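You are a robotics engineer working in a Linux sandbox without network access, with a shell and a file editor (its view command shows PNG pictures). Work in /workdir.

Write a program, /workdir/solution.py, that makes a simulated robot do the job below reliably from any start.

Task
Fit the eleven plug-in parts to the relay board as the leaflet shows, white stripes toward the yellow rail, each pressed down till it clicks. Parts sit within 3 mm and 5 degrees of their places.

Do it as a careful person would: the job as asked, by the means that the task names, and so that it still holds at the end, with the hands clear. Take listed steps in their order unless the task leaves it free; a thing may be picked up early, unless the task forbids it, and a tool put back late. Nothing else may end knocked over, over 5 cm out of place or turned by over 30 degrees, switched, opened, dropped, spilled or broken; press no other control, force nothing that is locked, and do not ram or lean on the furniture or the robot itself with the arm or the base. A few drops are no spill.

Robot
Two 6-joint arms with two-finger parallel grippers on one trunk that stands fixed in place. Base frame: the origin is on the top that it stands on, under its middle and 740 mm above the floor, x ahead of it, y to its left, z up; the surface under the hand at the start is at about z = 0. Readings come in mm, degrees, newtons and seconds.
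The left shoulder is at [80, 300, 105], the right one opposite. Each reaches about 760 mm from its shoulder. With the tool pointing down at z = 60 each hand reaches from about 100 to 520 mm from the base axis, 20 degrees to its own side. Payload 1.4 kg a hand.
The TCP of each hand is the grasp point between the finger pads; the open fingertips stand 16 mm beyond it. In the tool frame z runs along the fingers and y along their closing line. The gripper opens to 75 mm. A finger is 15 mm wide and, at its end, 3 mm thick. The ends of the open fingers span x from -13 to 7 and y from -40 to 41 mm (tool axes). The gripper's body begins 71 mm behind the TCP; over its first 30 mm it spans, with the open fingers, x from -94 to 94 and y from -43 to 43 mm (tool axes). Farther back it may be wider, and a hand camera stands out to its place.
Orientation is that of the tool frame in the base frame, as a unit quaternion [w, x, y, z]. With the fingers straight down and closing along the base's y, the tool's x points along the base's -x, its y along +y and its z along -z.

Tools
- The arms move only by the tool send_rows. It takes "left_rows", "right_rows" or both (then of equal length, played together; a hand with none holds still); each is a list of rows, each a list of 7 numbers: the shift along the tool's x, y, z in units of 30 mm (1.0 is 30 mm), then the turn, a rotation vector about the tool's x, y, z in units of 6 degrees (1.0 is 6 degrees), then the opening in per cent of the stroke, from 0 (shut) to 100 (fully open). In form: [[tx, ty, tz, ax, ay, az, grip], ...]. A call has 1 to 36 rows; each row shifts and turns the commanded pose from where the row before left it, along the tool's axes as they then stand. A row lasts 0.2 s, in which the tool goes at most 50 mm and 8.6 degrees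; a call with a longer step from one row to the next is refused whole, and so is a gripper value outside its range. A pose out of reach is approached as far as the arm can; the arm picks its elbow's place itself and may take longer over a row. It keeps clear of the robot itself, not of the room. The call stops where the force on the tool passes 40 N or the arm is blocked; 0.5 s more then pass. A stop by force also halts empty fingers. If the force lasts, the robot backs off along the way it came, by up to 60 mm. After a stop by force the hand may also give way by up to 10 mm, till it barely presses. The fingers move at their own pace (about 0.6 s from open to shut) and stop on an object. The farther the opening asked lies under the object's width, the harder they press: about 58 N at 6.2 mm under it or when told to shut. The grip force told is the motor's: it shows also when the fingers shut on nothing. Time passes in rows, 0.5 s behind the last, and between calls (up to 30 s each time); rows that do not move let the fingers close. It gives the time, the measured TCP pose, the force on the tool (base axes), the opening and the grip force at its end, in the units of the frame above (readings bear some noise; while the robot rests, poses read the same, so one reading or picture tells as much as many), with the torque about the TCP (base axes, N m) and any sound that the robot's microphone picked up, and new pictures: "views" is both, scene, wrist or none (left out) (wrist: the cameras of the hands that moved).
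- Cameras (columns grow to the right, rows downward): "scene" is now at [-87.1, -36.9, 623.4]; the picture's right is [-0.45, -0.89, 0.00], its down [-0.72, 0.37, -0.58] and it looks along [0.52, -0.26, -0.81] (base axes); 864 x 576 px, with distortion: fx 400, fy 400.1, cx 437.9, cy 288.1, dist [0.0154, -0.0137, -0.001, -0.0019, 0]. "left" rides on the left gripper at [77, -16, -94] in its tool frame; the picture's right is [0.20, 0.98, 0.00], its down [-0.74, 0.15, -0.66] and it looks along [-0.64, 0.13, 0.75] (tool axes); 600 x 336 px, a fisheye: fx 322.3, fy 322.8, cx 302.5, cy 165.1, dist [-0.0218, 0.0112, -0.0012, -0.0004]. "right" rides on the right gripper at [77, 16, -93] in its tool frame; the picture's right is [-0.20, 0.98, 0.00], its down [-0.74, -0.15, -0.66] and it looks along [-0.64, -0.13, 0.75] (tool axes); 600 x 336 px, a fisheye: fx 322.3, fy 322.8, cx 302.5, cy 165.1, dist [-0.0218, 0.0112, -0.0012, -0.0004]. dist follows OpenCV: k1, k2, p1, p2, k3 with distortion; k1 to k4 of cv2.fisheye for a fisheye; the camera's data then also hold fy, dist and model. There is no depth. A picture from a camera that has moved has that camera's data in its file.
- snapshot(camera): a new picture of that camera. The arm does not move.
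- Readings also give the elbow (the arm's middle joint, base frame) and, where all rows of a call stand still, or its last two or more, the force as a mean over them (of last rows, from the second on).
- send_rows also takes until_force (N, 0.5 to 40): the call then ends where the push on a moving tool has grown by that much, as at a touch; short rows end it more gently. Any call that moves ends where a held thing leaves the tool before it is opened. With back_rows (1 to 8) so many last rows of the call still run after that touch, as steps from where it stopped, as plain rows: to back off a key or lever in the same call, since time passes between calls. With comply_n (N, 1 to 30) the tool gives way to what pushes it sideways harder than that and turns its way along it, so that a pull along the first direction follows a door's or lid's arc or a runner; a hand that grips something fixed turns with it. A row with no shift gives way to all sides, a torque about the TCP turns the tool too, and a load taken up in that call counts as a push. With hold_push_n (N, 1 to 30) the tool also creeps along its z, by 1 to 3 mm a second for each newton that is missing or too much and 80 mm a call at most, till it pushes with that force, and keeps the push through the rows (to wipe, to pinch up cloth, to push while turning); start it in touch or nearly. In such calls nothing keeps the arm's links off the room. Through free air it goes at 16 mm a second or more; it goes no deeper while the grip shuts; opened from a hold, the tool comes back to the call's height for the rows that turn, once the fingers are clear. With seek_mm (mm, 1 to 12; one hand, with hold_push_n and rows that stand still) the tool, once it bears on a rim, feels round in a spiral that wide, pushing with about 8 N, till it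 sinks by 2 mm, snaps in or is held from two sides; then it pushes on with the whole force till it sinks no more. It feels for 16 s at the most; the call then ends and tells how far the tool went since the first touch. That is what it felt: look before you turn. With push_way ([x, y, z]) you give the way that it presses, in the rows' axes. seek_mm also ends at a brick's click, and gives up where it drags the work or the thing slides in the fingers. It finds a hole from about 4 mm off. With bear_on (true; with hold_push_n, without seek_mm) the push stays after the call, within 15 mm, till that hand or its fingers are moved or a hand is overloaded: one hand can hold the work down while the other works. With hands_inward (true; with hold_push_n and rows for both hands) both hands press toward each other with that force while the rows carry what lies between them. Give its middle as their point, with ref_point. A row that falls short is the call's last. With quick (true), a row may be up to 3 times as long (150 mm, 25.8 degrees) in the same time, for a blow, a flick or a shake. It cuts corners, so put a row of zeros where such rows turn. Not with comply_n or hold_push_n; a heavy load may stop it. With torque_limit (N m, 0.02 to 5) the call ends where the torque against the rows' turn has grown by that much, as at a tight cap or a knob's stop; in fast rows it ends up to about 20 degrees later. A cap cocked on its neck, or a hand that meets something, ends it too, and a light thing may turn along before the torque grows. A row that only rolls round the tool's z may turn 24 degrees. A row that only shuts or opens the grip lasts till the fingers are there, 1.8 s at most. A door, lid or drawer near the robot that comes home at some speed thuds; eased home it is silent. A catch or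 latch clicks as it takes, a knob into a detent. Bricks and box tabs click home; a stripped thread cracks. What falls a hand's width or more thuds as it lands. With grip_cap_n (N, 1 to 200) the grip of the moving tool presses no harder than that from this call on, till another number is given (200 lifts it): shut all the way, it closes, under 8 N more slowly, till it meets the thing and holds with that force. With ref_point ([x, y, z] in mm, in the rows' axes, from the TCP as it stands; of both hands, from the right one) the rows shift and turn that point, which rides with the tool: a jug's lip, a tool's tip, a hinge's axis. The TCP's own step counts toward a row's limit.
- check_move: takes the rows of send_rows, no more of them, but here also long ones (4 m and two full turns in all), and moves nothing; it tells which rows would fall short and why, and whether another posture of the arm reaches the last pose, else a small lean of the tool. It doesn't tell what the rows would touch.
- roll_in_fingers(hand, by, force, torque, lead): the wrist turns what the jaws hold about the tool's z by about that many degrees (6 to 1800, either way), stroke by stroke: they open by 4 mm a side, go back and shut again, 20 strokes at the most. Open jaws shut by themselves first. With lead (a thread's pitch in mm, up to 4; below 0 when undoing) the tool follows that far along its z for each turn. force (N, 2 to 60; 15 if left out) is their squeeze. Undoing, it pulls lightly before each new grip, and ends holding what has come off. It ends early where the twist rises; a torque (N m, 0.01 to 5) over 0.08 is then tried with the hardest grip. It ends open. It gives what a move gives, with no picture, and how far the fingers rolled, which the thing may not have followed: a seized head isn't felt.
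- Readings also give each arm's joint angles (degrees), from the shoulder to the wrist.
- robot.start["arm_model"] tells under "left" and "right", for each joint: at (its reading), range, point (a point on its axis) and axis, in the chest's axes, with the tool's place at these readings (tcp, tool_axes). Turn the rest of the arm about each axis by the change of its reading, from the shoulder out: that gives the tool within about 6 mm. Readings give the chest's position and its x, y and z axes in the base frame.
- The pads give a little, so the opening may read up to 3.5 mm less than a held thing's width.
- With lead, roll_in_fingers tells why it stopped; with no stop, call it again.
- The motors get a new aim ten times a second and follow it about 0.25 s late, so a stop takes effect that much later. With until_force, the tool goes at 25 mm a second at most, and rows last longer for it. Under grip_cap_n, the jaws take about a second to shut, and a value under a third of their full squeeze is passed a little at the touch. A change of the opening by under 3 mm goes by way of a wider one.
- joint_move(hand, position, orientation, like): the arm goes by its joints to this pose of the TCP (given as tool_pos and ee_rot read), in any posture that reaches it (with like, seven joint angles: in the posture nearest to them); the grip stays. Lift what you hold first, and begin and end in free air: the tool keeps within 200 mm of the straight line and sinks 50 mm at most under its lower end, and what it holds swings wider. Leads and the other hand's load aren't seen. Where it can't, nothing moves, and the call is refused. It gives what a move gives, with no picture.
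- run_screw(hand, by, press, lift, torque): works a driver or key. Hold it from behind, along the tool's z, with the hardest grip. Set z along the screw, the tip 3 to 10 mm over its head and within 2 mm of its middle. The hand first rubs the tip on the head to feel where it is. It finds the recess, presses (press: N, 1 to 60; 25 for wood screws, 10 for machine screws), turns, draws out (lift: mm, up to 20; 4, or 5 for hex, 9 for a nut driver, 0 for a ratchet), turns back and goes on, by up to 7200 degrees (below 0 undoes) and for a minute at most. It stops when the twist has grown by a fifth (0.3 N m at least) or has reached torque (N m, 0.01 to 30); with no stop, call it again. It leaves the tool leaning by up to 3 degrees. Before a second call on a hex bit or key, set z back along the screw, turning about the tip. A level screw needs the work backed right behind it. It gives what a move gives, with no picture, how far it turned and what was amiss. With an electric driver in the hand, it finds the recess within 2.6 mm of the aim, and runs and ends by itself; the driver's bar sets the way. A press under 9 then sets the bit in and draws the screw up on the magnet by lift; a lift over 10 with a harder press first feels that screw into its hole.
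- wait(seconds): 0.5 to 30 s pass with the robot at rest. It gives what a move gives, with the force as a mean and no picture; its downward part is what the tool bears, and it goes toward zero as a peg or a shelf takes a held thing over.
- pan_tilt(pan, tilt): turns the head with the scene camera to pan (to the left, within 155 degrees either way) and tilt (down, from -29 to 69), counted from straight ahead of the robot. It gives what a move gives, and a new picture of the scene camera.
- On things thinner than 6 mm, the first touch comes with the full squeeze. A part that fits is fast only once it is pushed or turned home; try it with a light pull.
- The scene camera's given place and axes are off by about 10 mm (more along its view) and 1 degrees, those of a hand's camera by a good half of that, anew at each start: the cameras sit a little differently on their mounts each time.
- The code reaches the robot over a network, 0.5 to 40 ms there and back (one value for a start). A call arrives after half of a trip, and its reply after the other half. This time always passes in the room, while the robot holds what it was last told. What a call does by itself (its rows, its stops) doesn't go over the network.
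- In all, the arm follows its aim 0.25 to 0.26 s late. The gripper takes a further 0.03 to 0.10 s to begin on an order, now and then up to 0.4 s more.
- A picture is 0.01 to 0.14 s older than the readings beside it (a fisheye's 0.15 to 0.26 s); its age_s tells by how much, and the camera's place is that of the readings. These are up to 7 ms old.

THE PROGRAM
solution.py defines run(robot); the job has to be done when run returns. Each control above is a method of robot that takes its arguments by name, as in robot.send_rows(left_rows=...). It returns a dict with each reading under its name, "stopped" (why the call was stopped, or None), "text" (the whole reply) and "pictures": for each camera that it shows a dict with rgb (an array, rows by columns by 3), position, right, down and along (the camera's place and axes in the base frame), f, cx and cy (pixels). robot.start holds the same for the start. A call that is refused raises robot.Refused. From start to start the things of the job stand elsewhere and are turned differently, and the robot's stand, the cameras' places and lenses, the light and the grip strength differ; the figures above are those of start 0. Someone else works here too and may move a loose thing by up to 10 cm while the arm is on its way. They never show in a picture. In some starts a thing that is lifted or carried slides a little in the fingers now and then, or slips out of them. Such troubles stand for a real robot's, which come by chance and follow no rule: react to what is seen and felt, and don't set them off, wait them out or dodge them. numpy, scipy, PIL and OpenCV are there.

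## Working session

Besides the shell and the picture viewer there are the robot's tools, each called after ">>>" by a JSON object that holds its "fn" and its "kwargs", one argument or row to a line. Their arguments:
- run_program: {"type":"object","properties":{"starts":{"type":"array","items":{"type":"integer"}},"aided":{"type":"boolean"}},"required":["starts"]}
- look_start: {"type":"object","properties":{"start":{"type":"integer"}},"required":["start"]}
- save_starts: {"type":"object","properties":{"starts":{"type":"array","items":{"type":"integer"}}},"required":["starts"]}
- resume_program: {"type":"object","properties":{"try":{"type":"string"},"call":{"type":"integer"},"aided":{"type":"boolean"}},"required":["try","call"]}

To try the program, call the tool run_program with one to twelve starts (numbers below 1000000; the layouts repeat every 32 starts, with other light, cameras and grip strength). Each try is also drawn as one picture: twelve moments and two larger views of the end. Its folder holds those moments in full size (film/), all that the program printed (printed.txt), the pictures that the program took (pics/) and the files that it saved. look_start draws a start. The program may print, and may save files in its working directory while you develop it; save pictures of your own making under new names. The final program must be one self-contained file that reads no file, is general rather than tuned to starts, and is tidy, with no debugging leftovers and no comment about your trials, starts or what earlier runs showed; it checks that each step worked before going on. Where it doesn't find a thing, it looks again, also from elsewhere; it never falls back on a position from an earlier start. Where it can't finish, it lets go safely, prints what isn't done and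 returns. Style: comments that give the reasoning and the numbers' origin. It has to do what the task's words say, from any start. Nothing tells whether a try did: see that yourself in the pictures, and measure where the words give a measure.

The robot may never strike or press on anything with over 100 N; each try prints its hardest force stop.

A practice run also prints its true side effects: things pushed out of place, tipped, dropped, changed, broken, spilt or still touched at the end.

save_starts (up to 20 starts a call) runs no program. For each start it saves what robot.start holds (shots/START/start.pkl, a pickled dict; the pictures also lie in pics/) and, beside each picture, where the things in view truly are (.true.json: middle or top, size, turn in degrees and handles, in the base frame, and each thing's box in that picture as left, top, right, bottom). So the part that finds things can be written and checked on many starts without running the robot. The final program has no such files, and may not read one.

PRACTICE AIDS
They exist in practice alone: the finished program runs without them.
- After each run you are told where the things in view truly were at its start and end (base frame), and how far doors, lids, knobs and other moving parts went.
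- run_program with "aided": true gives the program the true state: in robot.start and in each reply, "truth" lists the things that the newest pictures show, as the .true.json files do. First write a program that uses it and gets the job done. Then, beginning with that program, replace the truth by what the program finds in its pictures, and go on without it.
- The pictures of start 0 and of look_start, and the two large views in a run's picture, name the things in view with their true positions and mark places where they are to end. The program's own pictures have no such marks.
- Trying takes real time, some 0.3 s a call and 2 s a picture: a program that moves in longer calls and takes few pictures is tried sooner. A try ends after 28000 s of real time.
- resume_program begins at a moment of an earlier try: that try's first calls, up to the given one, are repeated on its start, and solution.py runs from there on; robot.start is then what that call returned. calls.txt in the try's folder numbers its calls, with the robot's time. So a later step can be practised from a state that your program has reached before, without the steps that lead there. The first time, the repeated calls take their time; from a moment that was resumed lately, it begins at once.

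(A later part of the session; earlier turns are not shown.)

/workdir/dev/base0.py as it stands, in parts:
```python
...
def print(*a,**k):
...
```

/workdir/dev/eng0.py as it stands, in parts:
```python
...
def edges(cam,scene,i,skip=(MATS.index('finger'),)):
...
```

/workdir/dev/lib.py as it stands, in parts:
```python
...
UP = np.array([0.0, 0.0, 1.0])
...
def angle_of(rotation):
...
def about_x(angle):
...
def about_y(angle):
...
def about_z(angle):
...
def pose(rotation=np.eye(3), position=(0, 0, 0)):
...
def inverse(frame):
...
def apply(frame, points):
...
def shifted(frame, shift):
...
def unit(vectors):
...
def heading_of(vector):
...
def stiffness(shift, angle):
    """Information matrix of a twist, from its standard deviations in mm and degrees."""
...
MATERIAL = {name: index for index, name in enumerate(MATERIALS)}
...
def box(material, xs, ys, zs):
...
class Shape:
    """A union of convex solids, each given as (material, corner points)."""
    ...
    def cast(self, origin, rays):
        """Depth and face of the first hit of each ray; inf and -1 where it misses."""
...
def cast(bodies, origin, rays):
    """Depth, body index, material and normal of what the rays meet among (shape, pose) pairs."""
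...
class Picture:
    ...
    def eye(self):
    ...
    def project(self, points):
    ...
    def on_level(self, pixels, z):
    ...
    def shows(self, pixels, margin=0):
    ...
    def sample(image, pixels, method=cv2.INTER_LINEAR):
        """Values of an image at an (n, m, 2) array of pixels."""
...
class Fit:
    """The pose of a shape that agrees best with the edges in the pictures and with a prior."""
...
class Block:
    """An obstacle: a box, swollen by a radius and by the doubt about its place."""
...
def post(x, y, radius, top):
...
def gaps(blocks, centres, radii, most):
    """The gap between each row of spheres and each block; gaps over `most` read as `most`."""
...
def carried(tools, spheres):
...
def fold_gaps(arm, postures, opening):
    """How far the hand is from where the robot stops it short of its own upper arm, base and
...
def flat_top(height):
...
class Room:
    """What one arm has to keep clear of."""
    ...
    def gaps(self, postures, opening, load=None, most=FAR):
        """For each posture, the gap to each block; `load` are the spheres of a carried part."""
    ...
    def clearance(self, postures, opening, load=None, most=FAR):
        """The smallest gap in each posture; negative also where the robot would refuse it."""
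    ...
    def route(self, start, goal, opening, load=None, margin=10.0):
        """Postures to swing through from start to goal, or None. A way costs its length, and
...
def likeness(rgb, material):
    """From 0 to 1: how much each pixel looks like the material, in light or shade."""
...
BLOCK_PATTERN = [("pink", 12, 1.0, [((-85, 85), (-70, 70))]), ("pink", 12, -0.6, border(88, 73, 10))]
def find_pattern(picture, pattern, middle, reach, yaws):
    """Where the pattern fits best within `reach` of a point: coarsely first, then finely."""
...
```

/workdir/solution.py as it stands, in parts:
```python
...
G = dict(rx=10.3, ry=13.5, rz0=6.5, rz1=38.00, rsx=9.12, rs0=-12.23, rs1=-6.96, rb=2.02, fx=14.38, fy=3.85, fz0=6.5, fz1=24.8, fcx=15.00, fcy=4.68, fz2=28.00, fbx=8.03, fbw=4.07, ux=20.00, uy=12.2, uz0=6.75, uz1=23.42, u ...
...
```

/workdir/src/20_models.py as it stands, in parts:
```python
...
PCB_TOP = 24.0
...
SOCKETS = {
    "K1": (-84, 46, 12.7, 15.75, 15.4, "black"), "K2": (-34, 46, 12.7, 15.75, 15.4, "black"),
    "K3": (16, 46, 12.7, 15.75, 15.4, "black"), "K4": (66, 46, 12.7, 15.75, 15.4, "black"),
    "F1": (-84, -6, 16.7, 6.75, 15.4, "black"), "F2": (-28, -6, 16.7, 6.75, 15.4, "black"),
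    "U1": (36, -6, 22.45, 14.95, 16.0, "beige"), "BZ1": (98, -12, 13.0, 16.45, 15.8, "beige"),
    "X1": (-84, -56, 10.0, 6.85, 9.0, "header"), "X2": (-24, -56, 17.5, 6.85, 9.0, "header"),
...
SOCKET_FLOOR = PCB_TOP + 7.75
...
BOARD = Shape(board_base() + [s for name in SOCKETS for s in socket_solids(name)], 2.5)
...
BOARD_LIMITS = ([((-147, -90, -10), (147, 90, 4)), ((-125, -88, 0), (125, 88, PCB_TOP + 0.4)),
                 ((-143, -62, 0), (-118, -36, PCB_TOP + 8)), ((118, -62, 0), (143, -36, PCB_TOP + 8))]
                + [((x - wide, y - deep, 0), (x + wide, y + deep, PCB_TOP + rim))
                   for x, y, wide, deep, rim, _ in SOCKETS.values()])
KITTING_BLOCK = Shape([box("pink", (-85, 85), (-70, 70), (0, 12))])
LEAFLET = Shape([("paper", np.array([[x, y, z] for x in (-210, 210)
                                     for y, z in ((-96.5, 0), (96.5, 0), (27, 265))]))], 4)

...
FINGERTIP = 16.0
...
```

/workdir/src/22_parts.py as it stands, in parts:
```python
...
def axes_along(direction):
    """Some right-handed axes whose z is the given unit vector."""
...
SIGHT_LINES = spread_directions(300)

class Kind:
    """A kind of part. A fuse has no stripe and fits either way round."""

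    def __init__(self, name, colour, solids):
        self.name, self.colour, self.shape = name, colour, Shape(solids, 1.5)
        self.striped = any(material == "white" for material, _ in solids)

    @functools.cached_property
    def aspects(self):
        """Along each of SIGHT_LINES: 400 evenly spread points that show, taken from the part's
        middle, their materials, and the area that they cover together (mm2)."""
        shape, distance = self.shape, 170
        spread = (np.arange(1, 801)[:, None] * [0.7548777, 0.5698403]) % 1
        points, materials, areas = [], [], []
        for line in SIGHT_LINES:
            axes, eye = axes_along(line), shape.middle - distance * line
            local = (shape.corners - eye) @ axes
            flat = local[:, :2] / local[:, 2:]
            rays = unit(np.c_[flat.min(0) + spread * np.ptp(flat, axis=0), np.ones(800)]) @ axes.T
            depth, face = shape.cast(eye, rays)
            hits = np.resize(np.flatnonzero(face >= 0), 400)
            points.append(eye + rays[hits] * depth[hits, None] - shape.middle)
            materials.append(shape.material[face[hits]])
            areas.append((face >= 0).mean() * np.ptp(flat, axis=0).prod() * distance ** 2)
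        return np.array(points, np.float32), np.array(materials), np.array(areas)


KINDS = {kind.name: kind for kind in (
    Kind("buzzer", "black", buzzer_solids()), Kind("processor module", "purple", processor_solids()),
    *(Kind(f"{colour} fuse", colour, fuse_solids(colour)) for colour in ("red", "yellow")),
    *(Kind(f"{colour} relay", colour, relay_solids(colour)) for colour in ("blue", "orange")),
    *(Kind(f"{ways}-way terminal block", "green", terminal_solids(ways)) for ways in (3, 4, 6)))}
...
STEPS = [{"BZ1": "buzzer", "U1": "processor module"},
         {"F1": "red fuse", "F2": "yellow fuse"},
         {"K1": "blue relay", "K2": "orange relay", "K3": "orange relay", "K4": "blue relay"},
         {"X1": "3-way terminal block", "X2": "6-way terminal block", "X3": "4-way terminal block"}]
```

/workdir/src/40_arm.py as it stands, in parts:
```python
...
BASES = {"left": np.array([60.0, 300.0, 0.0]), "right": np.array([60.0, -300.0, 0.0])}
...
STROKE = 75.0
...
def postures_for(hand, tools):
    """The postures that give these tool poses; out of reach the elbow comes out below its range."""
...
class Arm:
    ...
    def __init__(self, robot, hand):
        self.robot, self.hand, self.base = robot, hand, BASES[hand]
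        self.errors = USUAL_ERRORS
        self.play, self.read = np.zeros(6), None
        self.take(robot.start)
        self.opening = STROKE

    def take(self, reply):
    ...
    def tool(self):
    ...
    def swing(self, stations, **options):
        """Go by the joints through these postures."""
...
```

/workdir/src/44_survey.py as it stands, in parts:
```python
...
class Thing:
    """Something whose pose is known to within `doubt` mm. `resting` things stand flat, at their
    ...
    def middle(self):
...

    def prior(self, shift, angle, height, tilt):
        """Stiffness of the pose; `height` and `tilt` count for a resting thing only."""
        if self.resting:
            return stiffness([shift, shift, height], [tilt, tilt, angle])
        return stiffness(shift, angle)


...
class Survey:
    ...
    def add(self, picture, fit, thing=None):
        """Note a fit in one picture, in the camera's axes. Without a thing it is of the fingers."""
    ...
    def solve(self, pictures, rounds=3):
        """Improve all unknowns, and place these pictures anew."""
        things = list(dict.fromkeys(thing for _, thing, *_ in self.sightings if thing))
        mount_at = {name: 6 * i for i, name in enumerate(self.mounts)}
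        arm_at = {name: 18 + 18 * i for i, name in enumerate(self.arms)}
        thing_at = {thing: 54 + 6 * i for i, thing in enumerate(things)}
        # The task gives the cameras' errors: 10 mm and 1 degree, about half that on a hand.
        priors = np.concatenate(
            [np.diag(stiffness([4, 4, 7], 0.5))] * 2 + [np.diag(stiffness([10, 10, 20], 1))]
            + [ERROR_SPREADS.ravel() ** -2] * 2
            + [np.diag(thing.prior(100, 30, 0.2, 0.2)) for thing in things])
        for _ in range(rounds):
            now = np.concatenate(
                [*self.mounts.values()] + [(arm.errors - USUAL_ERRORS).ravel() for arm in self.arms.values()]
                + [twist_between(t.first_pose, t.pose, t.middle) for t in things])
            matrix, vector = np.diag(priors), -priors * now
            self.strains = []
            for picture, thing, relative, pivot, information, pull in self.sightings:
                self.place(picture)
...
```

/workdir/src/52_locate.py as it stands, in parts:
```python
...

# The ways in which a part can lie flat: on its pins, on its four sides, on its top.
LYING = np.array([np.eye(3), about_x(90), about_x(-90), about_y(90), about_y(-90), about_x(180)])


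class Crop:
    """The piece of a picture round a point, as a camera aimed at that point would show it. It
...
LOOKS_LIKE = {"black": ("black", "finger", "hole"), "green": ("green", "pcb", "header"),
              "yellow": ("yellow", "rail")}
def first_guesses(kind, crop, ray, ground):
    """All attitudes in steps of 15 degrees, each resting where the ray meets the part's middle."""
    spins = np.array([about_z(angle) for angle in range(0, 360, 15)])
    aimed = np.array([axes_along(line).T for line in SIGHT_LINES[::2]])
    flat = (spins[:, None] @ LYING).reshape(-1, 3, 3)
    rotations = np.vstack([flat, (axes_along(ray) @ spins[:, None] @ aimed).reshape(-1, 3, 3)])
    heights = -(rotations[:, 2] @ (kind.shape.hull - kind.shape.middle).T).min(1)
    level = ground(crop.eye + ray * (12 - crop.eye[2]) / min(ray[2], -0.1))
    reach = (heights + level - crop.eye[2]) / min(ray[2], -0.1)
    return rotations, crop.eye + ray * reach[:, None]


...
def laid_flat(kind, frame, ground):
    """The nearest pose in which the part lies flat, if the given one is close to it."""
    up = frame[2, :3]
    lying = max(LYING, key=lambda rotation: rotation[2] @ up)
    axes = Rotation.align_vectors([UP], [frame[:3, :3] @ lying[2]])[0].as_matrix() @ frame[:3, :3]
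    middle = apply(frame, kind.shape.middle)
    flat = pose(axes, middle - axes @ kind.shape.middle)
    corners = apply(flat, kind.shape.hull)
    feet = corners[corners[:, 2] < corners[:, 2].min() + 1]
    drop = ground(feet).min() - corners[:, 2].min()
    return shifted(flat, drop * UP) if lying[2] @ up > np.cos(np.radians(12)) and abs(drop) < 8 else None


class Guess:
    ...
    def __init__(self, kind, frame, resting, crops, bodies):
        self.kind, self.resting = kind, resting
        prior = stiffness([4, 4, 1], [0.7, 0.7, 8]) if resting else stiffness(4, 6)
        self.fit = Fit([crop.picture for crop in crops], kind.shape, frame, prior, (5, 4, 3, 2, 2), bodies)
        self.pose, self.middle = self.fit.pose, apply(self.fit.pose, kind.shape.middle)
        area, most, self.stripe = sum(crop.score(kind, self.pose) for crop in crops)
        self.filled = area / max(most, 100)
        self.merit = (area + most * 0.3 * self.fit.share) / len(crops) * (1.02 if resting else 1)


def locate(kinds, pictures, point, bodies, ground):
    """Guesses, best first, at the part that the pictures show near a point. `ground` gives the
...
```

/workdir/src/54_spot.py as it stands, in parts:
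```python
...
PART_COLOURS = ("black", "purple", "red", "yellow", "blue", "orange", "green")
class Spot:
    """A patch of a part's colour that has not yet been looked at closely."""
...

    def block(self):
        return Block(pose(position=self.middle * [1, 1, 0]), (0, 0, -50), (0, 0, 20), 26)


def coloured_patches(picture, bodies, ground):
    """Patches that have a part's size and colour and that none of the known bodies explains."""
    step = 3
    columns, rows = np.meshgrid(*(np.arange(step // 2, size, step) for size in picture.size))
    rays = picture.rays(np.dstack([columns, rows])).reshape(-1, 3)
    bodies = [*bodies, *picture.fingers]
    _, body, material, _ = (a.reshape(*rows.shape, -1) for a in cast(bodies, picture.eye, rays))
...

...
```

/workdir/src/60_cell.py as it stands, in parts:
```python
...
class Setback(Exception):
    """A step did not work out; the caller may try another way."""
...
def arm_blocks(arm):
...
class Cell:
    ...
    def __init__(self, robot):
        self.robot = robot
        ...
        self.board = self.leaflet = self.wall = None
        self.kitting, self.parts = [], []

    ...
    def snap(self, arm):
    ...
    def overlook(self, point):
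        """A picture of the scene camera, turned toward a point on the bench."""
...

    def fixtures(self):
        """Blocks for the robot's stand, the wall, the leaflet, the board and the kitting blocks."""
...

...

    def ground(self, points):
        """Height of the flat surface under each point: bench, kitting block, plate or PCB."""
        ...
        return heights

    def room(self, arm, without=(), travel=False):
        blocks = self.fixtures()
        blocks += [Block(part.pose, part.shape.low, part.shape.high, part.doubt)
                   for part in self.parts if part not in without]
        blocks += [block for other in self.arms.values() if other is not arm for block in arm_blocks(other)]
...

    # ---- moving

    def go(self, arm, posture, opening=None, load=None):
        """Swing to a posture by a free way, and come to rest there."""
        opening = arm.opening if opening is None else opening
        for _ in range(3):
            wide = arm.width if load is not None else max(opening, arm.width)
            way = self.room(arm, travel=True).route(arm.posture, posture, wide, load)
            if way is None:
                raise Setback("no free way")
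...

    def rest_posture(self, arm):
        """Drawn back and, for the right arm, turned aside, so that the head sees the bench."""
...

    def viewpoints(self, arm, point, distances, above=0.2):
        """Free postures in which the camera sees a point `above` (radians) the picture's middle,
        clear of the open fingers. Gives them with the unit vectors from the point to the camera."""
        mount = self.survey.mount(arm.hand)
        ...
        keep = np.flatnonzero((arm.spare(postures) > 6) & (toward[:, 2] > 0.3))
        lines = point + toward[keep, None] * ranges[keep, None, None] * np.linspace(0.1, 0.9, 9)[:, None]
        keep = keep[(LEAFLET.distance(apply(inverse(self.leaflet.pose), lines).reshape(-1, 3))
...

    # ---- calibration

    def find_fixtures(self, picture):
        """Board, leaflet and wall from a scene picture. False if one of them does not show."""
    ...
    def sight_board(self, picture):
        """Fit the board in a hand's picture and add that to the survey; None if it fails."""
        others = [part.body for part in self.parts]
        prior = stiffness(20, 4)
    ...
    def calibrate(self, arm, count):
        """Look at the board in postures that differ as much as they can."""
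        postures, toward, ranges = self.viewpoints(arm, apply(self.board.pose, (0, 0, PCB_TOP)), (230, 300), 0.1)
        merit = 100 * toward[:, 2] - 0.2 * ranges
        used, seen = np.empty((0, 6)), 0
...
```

View /workdir/tmp/m.png

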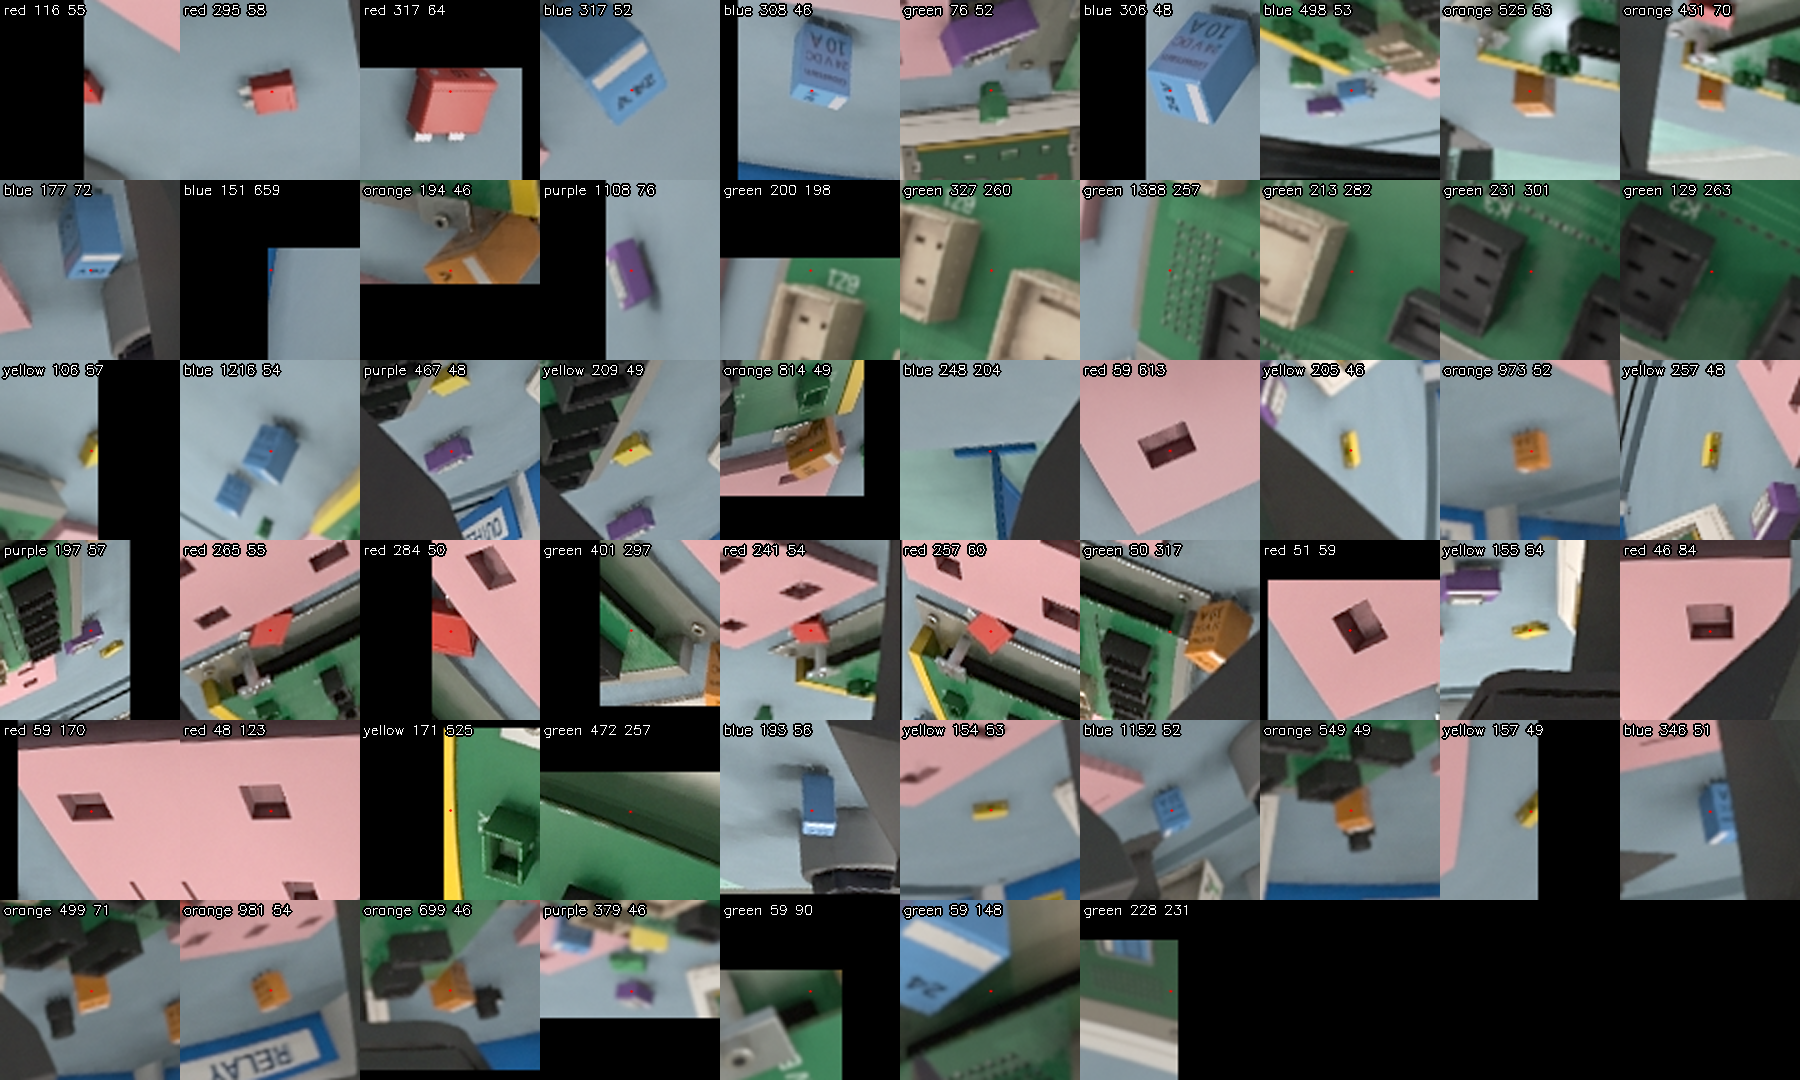

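```bash
cd /workdir; export OMP_NUM_THREADS=1 OPENBLAS_NUM_THREADS=1; python3 - <<'E'
p='src/54_spot.py';s=open(p).read()
a=s.index('def coloured_patches')
s=s[:a]+'''def in_good_view(picture, point, margin):
    """Whether a point is seen steeply and closely enough to tell what lies there."""
    offset = point - picture.eye
    return (picture.shows(picture.project(point), margin) and unit(offset)[2] < -0.45
            and offset @ picture.pose[:3, 2] > 0 and np.linalg.norm(offset) < (380 if picture.fisheye else 1400))


def coloured_patches(picture, bodies, ground):
    """Spots that have a part's size and colour and that none of the known bodies explains."""
    columns, rows = np.meshgrid(*(np.arange(1, size, 3) for size in picture.size))
    rays = picture.rays(np.dstack([columns, rows])).reshape(-1, 3)
    _, body, material, _ = (a.reshape(*rows.shape, -1) for a in cast([*bodies, *picture.fingers], picture.eye, rays))
    smooth = cv2.GaussianBlur(picture.rgb, (0, 0), 0.7)
    brush = np.ones((5, 5) if picture.fisheye else (3, 3))

    def widened(mask):
        mask = cv2.dilate(mask.astype(np.uint8), brush)
        return cv2.resize(mask, tuple(picture.size), interpolation=cv2.INTER_NEAREST) > 0

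    calm = np.maximum(np.maximum(likeness(smooth, "bench"), likeness(smooth, "pink")), widened(body >= 0))
    spots = []
    for colour in PART_COLOURS:
        # The leaflet shows parts of every colour.
        alike = [MATERIAL[name] for name in ("paper", "finger", *LOOKS_LIKE.get(colour, (colour,)))]
        mask = ((likeness(smooth, colour) > 0.5) & ~widened(np.isin(material, alike))).astype(np.uint8)
        mask = cv2.morphologyEx(cv2.morphologyEx(mask, cv2.MORPH_CLOSE, brush), cv2.MORPH_OPEN, brush)
        _, labels, stats, middles = cv2.connectedComponentsWithStats(mask)
        depths = cv2.distanceTransform(mask, cv2.DIST_L2, 3)
        for label in np.flatnonzero(stats[1:, 4] > 20) + 1:
            point = picture.on_level(middles[label], 12 + ground(picture.on_level(middles[label], 12)))
            scale = np.linalg.norm(point - picture.eye) / picture.focal[0]
            area, patch = stats[label, 4] * scale ** 2, labels == label
            if not (in_good_view(picture, point, 12) and 80 < area < 2600 and stats[label, 2:4].max() * scale < 90):
                continue
            thickness = depths[patch].max() * scale
            around = calm[cv2.dilate(patch.astype(np.uint8), np.ones((11, 11))) > mask].mean()
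            # Shadows and the robot are dark too, but thinner or lighter (over 50) than the
            # buzzer, or they run out of the picture.
            inside = picture.shows(np.array([stats[label, :2], stats[label, :2] + stats[label, 2:4]]), 2).all()
            if (thickness > 7.5 and around > 0.55 and np.median(smooth[patch, 1]) < 50 and inside
                    if colour == "black" else thickness > 3.5 and around > 0.2):
                spots.append(Spot(colour, point, area))
    return spots
'''
open(p,'w').write(s)

p='src/22_parts.py';s=open(p).read()
s=s.replace('''class Kind:
    """A kind of part. A fuse has no stripe and fits either way round."""
''','''# The ways in which a box can lie flat: on its foot, on its four sides, on its top.
LYING = np.array([np.eye(3), about_x(90), about_x(-90), about_y(90), about_y(-90), about_x(180)])


def turn_between(start, end):
    return Rotation.align_vectors([end], [start])[0].as_matrix()


class Kind:
    """A kind of part. A fuse has no stripe and fits either way round."""
''')
s=s.replace('''    @functools.cached_property
    def aspects''','''    @functools.cached_property
    def lying(self):
        """LYING for this part, each on the largest face of its hull that is nearly level then."""
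        hull = ConvexHull(self.shape.hull)
        a, b, c = hull.points[hull.simplices.T]
        normals, areas = hull.equations[:, :3], np.linalg.norm(np.cross(b - a, c - a), axis=1)
        areas = (normals @ normals.T > 0.9999) @ areas
        return np.array([turn_between(way @ normals[np.argmax(areas * (normals @ way[2] < -0.99))], -UP) @ way
                         for way in LYING])

    @functools.cached_property
    def aspects''')
s+='''

def seat_of(name, kind):
    """A part's pose on the board when it is home in the named socket, and the height of the
    socket's rim in the part's frame."""
    x, y, _, _, rim, _ = SOCKETS[name]
    underside = kind.shape.solids[0][1][:, 2].min()
    # A terminal block sits on the rim, and its plug is 0.8 mm off its middle.
    place = (x, y - 0.8, PCB_TOP + rim - underside) if name[0] == "X" else (x, y, SOCKET_FLOOR - underside)
    return pose(position=place), PCB_TOP + rim - place[2]
'''
open(p,'w').write(s)

p='src/52_locate.py';s=open(p).read()
s=s.replace('''# The ways in which a part can lie flat: on its pins, on its four sides, on its top.
LYING = np.array([np.eye(3), about_x(90), about_x(-90), about_y(90), about_y(-90), about_x(180)])


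''','')
s=s.replace("spins[:, None] @ LYING","spins[:, None] @ kind.lying").replace("max(LYING, key","max(kind.lying, key")
s=s.replace("Rotation.align_vectors([UP], [frame[:3, :3] @ lying[2]])[0].as_matrix() @ frame[:3, :3]","turn_between(frame[:3, :3] @ lying[2], UP) @ frame[:3, :3]")
s=s.replace("        self.kind, self.resting = kind, resting\n","        self.kind, self.resting, self.start = kind, resting, frame\n")
open(p,'w').write(s)

p='src/20_models.py';s=open(p).read()
s=s.replace('''LEAFLET = Shape([("paper", np.array([[x, y, z] for x in (-210, 210)
                                     for y, z in ((-96.5, 0), (96.5, 0), (27, 265))]))], 4)''','''# The leaflet is a card that leans back by 25 degrees from the front edge of its flat foot.
CARD = pose(about_x(-25), (0, -96.5, 0))
LEAFLET = Shape([("paper", apply(CARD, box("paper", (-210, 210), (0, 1), (0, 292))[1]))], 4)''')
open(p,'w').write(s)

p='src/44_survey.py';s=open(p).read()
s=s.replace('''    def prior(self''','''    def block(self):
        """Its place is in doubt, but not its height."""
        sideways = self.doubt * np.sqrt(1 - np.minimum(self.pose[2, :3] ** 2, 1))
        return Block(self.pose, self.shape.low - sideways, self.shape.high + sideways)

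    def prior(self''')
s=s.replace("thing.prior(100, 30, 0.2, 0.2)","thing.prior(100, 30, 0.25, 0.2 if thing.shape is BOARD else 0.6)")
open(p,'w').write(s)

p='src/60_cell.py';s=open(p).read()
a=s.index('    def fixtures(self)');b=s.index('    def ground(')
s=s[:a]+'''    def obstacles(self, arm, without=()):
        """Blocks for all that stands on the bench, the wall, and the rest of the robot."""
        board, leaflet, doubt = self.board.pose, self.leaflet.pose, self.leaflet.doubt
        blocks = [post(0, 0, 56, 60), post(0, 0, 32, 700),
                  *(Block(pose(position=base), (-38, -102, -50), (38, 102, 20)) for base in BASES.values()),
                  Block(board, (-1500, self.wall, -100), (1500, self.wall + 500, 1500), 12),
                  Block(leaflet @ CARD, (-210, 0, 0), (210, 12, 296), doubt),
                  Block(leaflet, (-210 - doubt, -96.5, -50), (210 + doubt, 96.5 + doubt, 3)),
                  Block(leaflet, (-100, 0, 0), (100, 96.5, 200), doubt)]
        sideways = np.array([1, 1, 0]) * self.board.doubt
        blocks += [Block(board, low - sideways, high + sideways) for low, high in BOARD_LIMITS]
        blocks += [thing.block() for thing in (*self.kitting, *self.parts, *self.fitted.values(), *self.spots)
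                   if thing not in without]
        return blocks + [block for other in self.arms.values() if other is not arm for block in arm_blocks(other)]

    def bodies(self, without=()):
        return [thing.body for thing in (self.board, self.leaflet, *self.kitting, *self.parts, *self.fitted.values())
                if thing not in without]

'''+s[b:]
a=s.index('    def room(self');b=s.index('    # ---- moving')
s=s[:a]+'''    def room(self, arm, without=(), travel=False):
        return Room(arm, self.obstacles(arm, without) + [flat_top(self.PART_HEIGHT if travel else 0)])

'''+s[b:]
s=s.replace("        self.kitting, self.parts = [], []","        self.kitting, self.spots, self.parts, self.fitted = [], [], [], {}")
a=s.index('        lines = point + toward');b=s.index('    # ---- calibration')
s=s[:a]+'''        # Close to the point the line of sight may graze things; it is less open then.
        blocks = [block for block in self.obstacles(arm) if block.distance(point) > 2]
        lines = point + toward[keep, None] * np.linspace(20, 130, 12)[:, None]
        openness = gaps(blocks, lines, np.zeros(12), 15).min(1)
        free = (openness > 0) & (self.room(arm, travel=True).clearance(postures[keep], STROKE) > 10)
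        keep = keep[free]
        return postures[keep], toward[keep], 4 * openness[free] - 0.4 * ranges[keep]

'''+s[b:]
s=s.replace("Gives them with the unit vectors from the point to the camera.","Gives them with the unit vectors from the point to the camera,\n        and with a merit for a near and open view.")
s=s.replace('''postures, toward, ranges = self.viewpoints(arm, apply(self.board.pose, (0, 0, PCB_TOP)), (230, 300), 0.1)
        merit = 100 * toward[:, 2] - 0.2 * ranges''','''postures, toward, merit = self.viewpoints(arm, apply(self.board.pose, (0, 0, PCB_TOP + 10)), (220, 290), 0.1)
        merit = 100 * toward[:, 2] + merit / 2''')
s=s.replace("others = [part.body for part in self.parts]","others = self.bodies([self.board])")
s=s.replace('''    def go(self, arm, posture, opening=None, load=None):
        """Swing to a posture by a free way, and come to rest there."""
''','''    def go(self, arm, posture, opening=None, load=None):
        """Swing to a posture by a free way, and come to rest there."""
        for other in self.arms.values():
            if other is not arm and not other.parked:
                self.park(other)
        arm.parked = False
''')
a=s.index('    def rest_posture');b=s.index('    def viewpoints')
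s=s[:a]+'''    def park(self, arm):
        """Draw an arm back, the right one also aside, so that the head sees the bench."""
        posture = np.array([-10, -25, 110, 55, 0, 0.0] if arm.hand == "left" else [-105, -5, 95, 60, 0, 0.0])
        way = self.room(arm, travel=True).route(arm.posture, posture, STROKE)
        if way is None or not arm.swing(way, opening=STROKE):
            raise Setback(f"the {arm.hand} arm cannot be drawn back")
        arm.parked = True

'''+s[b:]
open(p,'w').write(s)
p='src/40_arm.py';s=open(p).read()
s=s.replace("        self.opening = STROKE\n","        self.opening, self.parked = STROKE, False\n")
open(p,'w').write(s)
E
cat > src/64_inventory.py <<'E'

# ------------------------------------------------------------- keeping track of the parts

class Inventory(Cell):
    """Finds the loose parts, and keeps what is known of them up to date."""

    def on_bench(self, points):
        """Whether points are in front of the wall, near the board, and within an arm's length."""
        x, y, _ = np.moveaxis(apply(inverse(self.board.pose), points), -1, 0)
        reach = np.min([np.linalg.norm(points - base, axis=-1) for base in BASES.values()], 0)
        return (np.abs(x) < 620) & (y > -400) & (y < self.wall - 20) & (reach > 60) & (reach < 830)

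    def unhidden(self, picture, point, without=()):
        """Whether a part at this point would show well."""
        if not in_good_view(picture, point, 25 if picture.fisheye else 15):
            return False
        distance, ray = np.linalg.norm(point - picture.eye), unit(point - picture.eye)
        fan = unit(point + 12 * np.vstack([axes_along(ray).T, -axes_along(ray).T]) - picture.eye)
        if (cast(picture.fingers, picture.eye, fan)[1] >= 0).any():
            return False
        line = point - ray * np.arange(20, distance - 100, 15)[:, None]
        arms = [arm for arm in self.arms.values() if arm.hand != picture.camera]
        return (cast(self.bodies(without), picture.eye, ray[None])[0][0] > distance - 15
                and all(block.distance(line).min(initial=99) > 20 for arm in arms for block in arm_blocks(arm)))

    def notice(self, picture, held=()):
        """Bring the spots and the parts up to date where this picture shows the bench."""
        if picture.fisheye:
            for thing in (*self.kitting, self.leaflet):
                self.refit(picture, thing)
        for part in list(self.parts):
            if self.unhidden(picture, part.middle, [part]):
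                ring = picture.project(part.middle + (5 if picture.fisheye else 10) * SIGHT_LINES[None, ::6])
                if likeness(picture.sample(picture.rgb, ring), part.kind.colour).mean() < 0.1:
                    self.parts.remove(part)
        found = [spot for spot in coloured_patches(picture, [*self.bodies(), *held], self.ground)
                 if self.on_bench(spot.middle)]
        # A known part's edge may show beside its model, the more so from far away.
        found = [spot for spot in found if not any(
            part.kind.colour == spot.colour and np.linalg.norm(part.middle - spot.middle) < (16 if picture.fisheye else 35)
            for part in (*self.parts, *self.fitted.values()))]
        self.spots = [old for old in self.spots if not self.unhidden(picture, old.middle) and not any(
            new.colour == old.colour and np.linalg.norm(new.middle - old.middle) < 45 for new in found)]
        for spot in sorted(found, key=lambda spot: -spot.area):
            # A stripe can cut a part's patch in two.
            if not any(other.colour == spot.colour and np.linalg.norm(other.middle - spot.middle) < 26
                       for other in self.spots):
                self.spots.append(spot)

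    def refit(self, picture, thing):
        """Set a kitting block or the leaflet right, as far as a hand's picture shows its edges."""
        if thing.block().distance(picture.eye) < 260:
            reaches = (20, 14, 10, 6, 3, 2) if thing.doubt > 4 else (8, 5, 3, 2)
            fit = Fit([picture], thing.shape, thing.pose, thing.prior(thing.doubt, 0.3 * thing.doubt, 1, 0.3),
                      reaches, self.bodies([thing]))
            if fit.share > 0.4 and fit.matched > 15:
                thing.pose = pose(about_z(heading_of(fit.pose[:, 0])), fit.pose[:3, 3] * [1, 1, 0])
                thing.doubt = max(0.5 * thing.doubt, 1.5 if thing.shape is KITTING_BLOCK else 4)

    def look_round(self):
        """Draw the arms back and look over the whole bench with the head."""
        for arm in self.arms.values():
            if not arm.parked:
                self.park(arm)
        pictures = [self.overlook(apply(self.board.pose, (x, -60, 0))) for x in (0, -300, 300)]
        self.find_fixtures(pictures[0])
        found = []
        for picture in pictures:
            self.survey.place(picture)
        for side, picture in zip((-1, 1), pictures[1:]):
            yaws = heading_of(self.board.pose[:, 0]) + np.arange(-90, 90, 7.5)
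            frame, score = find_pattern(picture, BLOCK_PATTERN, apply(self.board.pose, (300 * side, 0, 0)), 220, yaws)
            # A whole block scores about 0.85.
            if score > 0.45:
                same = [block for block in self.kitting if np.linalg.norm(block.pose[:3, 3] - frame[:3, 3]) < 15]
                found += same or [Thing("kitting block", KITTING_BLOCK, frame, doubt=10)]
        self.kitting = found
        for picture in pictures:
            self.notice(picture)

    def nearest_arm(self, point):
        """The right arm, which has the board, takes all that it reaches as well as the left."""
        return min(self.arms.values(), key=lambda arm: np.linalg.norm(point - arm.base)
                   + (0 if arm is self.fitter else 90))

    @property
    def fitter(self):
        return min(self.arms.values(), key=lambda arm: np.linalg.norm(self.board.middle - arm.base))

    def inspect(self, spot, arm=None):
        """Look at a spot from two sides or more, till it is clear what lies there, and how."""
        arm, point = arm or self.nearest_arm(spot.middle), spot.middle
        kinds = [kind for kind in KINDS.values() if kind.colour == spot.colour]
        pictures, tried, best = [], np.empty((0, 3)), None
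        for _ in range(6):
            postures, toward, merit = self.viewpoints(arm, point, (150, 185, 230), 0.25)
            if not len(postures):
                break
            novelty = np.linalg.norm(toward[:, None] - tried, axis=2).min(1, initial=2)
            merit += 70 * np.minimum(novelty, 1.1) - 60 * np.abs(toward[:, 2] - (0.75 if pictures else 0.95))
            if best and best.kind.striped and best.stripe < 25:
                merit += 80 * toward @ best.pose[:3, 2]
            choice = np.argmax(merit - 0.1 * np.abs(postures - arm.posture).max(1))
            tried = np.vstack([tried, toward[choice]])
            self.go(arm, postures[choice], STROKE)
            picture = self.snap(arm)
            self.notice(picture)
            near = [other.middle for other in self.spots
                    if other.colour == spot.colour and np.linalg.norm(other.middle - point) < 125]
            if near:
                seen_at = min(near, key=lambda middle: np.linalg.norm(middle - point))
                if np.linalg.norm(seen_at - point) > 30:
                    # It is not where it was, so the earlier pictures no longer hold.
                    pictures, tried, best = [], tried[:0], None
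                point = point if best else seen_at
            elif len(tried) > 1 and not (best and best.filled > 0.5):
                break
            if not in_good_view(picture, point, 35):
                continue
            pictures = pictures[-2:] + [picture]
            guesses = locate(kinds, pictures, point, self.bodies(), self.ground)
            best = guesses[0] if guesses else None
            if best and best.filled > 0.5:
                point = best.middle
            if best and len(pictures) > 1 and is_clear(guesses, len(tried)):
                return self.enter(best, pictures)
        self.forget_spots(spot.colour, point)
        return None

    def forget_spots(self, colour, point):
        self.spots = [spot for spot in self.spots
                      if spot.colour != colour or np.linalg.norm(spot.middle - point) > 28]

    def enter(self, guess, pictures):
        """Take a part into the list. It also serves the survey as a landmark."""
        part = Thing(guess.kind, guess.kind.shape, guess.start if guess.resting else guess.pose, guess.resting, 1.0)
        part.pose = guess.pose
        for picture in pictures:
            fit = Fit([picture], part.shape, part.pose, stiffness(3, 2), (6, 4, 3, 2, 2), self.bodies())
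            if fit.share > 0.5:
                self.survey.add(picture, fit, part)
        self.survey.solve(pictures)
        self.parts.append(part)
        self.forget_spots(guess.kind.colour, part.middle)
        self.notice(pictures[-1])
        return part


def is_clear(guesses, looks):
    """Whether the best guess fits well, shows its stripe, and has no rival. After more looks
    less is asked, as a part in a corner never shows whole."""
    best, patience = guesses[0], 0.06 * max(looks - 2, 0)

    def differs(guess):
        angle = angle_of(inverse(best.pose) @ guess.pose)
        if not best.kind.striped:
            angle = min(angle, angle_of(about_z(180) @ (inverse(best.pose) @ guess.pose)[:3, :3]))
        return guess.kind is not best.kind or angle > 20

    rival = max([guess.merit for guess in guesses if differs(guess)], default=0)
    return (best.filled > 0.72 - patience and best.fit.share > 0.5 - patience
            and rival < (0.94 + patience / 3) * best.merit
            and (best.stripe > 25 or not best.kind.striped or looks > 3))
E
cat > src/70_grasp.py <<'E'

# ---------------------------------------------------------------------- choosing a grasp

# How far the fingers lean from a part's upright, about their closing line.
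LEANS = np.r_[np.arange(-180, -60, 15), np.arange(-60, 61, 5), np.arange(75, 180, 15)]


def sides_of(kind):
    """The pairs of faces that the fingers can close on: heading of the faces, their middle, the
    width across them, their length, and their lowest and highest z."""
    solids = [points for material, points in kind.shape.solids if material == kind.colour]
    body = solids[0] if kind.striped else np.vstack(solids)
    (wide, deep, _), heights = np.ptp(body, axis=0), (body[:, 2].min(), body[:, 2].max())
    sides = [(heading, np.zeros(3), *((wide, deep) if heading % 180 else (deep, wide)), heights)
             for heading in (0, 90, 180, 270)]
    if kind.name == "buzzer":
        # Its can is round: the pads meet it along a line, from any side.
        can = solids[1]
        sides += [(heading, can.mean(0) * [1, 1, 0], np.ptp(can[:, 0]), 8, (heights[1], can[:, 2].max()))
                  for heading in range(0, 360, 30)]
    return sides


class Grasps:
    """All grasps on a kind of part: the tool's poses in the part's frame, the widths held, and
    costs that rise as the pads get less to hold. `seating` ones stay above a socket's rim."""

    def __init__(self, kind, rim):
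        entries = [entry for side in sides_of(kind) for lean in LEANS for entry in self.on_side(side, lean, rim)]
        self.frames, self.widths, self.costs, self.seating = (np.array(column) for column in zip(*entries))

    @staticmethod
    def on_side(side, lean, rim):
        """For one lean, the best place of the fingertips under each set of limits."""
        heading, middle, width, length, (bottom, top) = side
        on_can = middle.any()
        if on_can and (abs(lean) > 50 or lean % 10):
            return
        axes = about_y(lean) @ np.diag([-1.0, 1, -1])
        face, tips = (np.array(list(itertools.product(np.arange(-half, half + 0.1, step), [0], heights)))
                      for half, step, heights in ((length / 2 - 0.5, 1.0, np.arange(bottom + 0.5, top, 1.0)),
                                                  (length / 2 // 1 + 3, 1.0, np.arange(bottom - 2, top, 0.75))))
        x, _, z = np.moveaxis((face - tips[:, None]) @ axes, -1, 0)
        # The pad is 14 mm wide and is counted from 1 to 26 mm behind the fingertip.
        covered = (x > -8) & (x < 6) & (z < -1) & (z > -26)
        area = covered.sum(1)
        merit = np.minimum(area, 240) + 0.1 * area - 14 * np.abs(covered @ face[:, 0]) / np.maximum(area, 1)
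        outline = tips[:, None] + np.array([(5.6, 0, 0), (-6.6, 0, 0), (-29.6, 0, -29)]) @ axes.T
        lowest, farthest = outline[..., 2].min(1), (-np.sign(lean) * outline[..., 0]).max(1)
        above_rim = lowest > max(rim + 1.5, bottom + 1 if on_can else 0)
        standing, lying = lowest > 2, farthest < length / 2 - (0.5 if length < 10 else 2)
        shallow = np.where(covered, z, 0).min(1) > -10
        limits = [above_rim] * (abs(lean) <= 60) + [standing & shallow] * (abs(lean) <= 60 and lean % 10 == 0)
        if abs(lean) >= 30 and not on_can:
            limits += [above_rim & lying] * (abs(lean) <= 60) + [lying] * (lean % 15 == 0)
        for best in {np.argmax(np.where(limit, merit, -999)) for limit in limits}:
            if area[best] >= 36 and merit[best] > 10:
                frame = pose(about_z(heading), middle) @ pose(axes, tips[best] - FINGERTIP * axes[:, 2])
                yield frame, width, 12 / np.sqrt(area[best]), above_rim[best] and abs(lean) <= 60


def hold_costs(room, tools, widths, play):
    """For tool poses of any array shape, the cost of holding a part there with the fingers
    `play` mm off each side; infinite where the arm cannot get there or something is in the way."""
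    arm = room.arm
    postures = postures_for(arm.hand, tools)
    spare = arm.spare(postures)
    costs = np.full(spare.shape, np.inf)
    possible = (spare > 3) & (tools[..., 2, 2] < -0.3)
    possible[possible] = (carried(tools[possible], room.palm)[..., 2] - room.palm[:, 3]).min(1) > room.PALM_MARGIN
    widths = np.broadcast_to(widths, spare.shape)
    for width in np.unique(widths[possible]):
        chosen = possible & (widths == width)
        found = room.gaps(postures[chosen], width + 2 * play, most=12)
        own = fold_gaps(arm, postures[chosen], width + 2 * play)
        # The last block is the bench, which the fingertips may graze.
        gap = np.minimum(found[:, :-1].min(1), own - 1)
        costs[chosen] = np.where((gap > 0.2) & (found[:, -1] > 0.1), 2.5 / (np.maximum(gap, 0) + 1), np.inf)
    # The arm is surer with its joints off their ends and its fingers near upright.
    return costs + 0.08 * np.maximum(15 - spare, 0) + 1.5 * (1 + tools[..., 2, 2])


def backed_off(tool, way, distance):
    """The tool drawn back along its fingers, or upward as nearly as its closing line allows."""
    back = -tool[:3, 2] if way == "back" else unit(UP - tool[:3, 1] * tool[2, 1])
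    return shifted(tool, distance * back)
E
python3 dev/build.py; cat > /tmp/a.py <<'E'
import sys;sys.path.insert(0,'/workdir/dev')
from dv import *
for st in STEPS:
    for n,k in st.items():
        k=KINDS[k];S,rim=seat_of(n,k);t=time.time();G=Grasps(k,rim)
        print(n,k.name,S[:3,3],rim,len(G.frames),G.seating.sum(),'%.1fs'%(time.time()-t),np.degrees(np.arccos(k.lying[:,2,2])))
        if n in('F1','U1','BZ1'):
            for f,w,c,s in zip(G.frames,G.widths,G.costs,G.seating):
                if f[0,1]<-.99 and round(np.degrees(np.arctan2(f[1,2],-f[2,2])))in(0,45,-45,90):print('   ',w,round(np.degrees(np.arctan2(f[1,2],-f[2,2]))),apply(f,[0,0,16]),round(144/c**2),s)
E
python3 /tmp/a.py
```

```text
Traceback (most recent call last):
  File "/tmp/a.py", line 5, in <module>
    k=KINDS[k];S,rim=seat_of(n,k);t=time.time();G=Grasps(k,rim)
                                                  ~~~~~~^^^^^^^
  File "/workdir/dev/lib.py", line 1871, in __init__
    entries = [entry for side in sides_of(kind) for lean in LEANS for entry in self.on_side(side, lean, rim)]
                                                                               ~~~~~~~~~~~~^^^^^^^^^^^^^^^^^
  File "/workdir/dev/lib.py", line 1895, in on_side
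    limits = [above_rim] * (abs(lean) <= 60) + [standing & shallow] * (abs(lean) <= 60 and lean % 10 == 0)
             ~~~~~~~~~~~~^~~~~~~~~~~~~~~~~~~
TypeError: can't multiply sequence by non-int of type 'numpy.bool'
```

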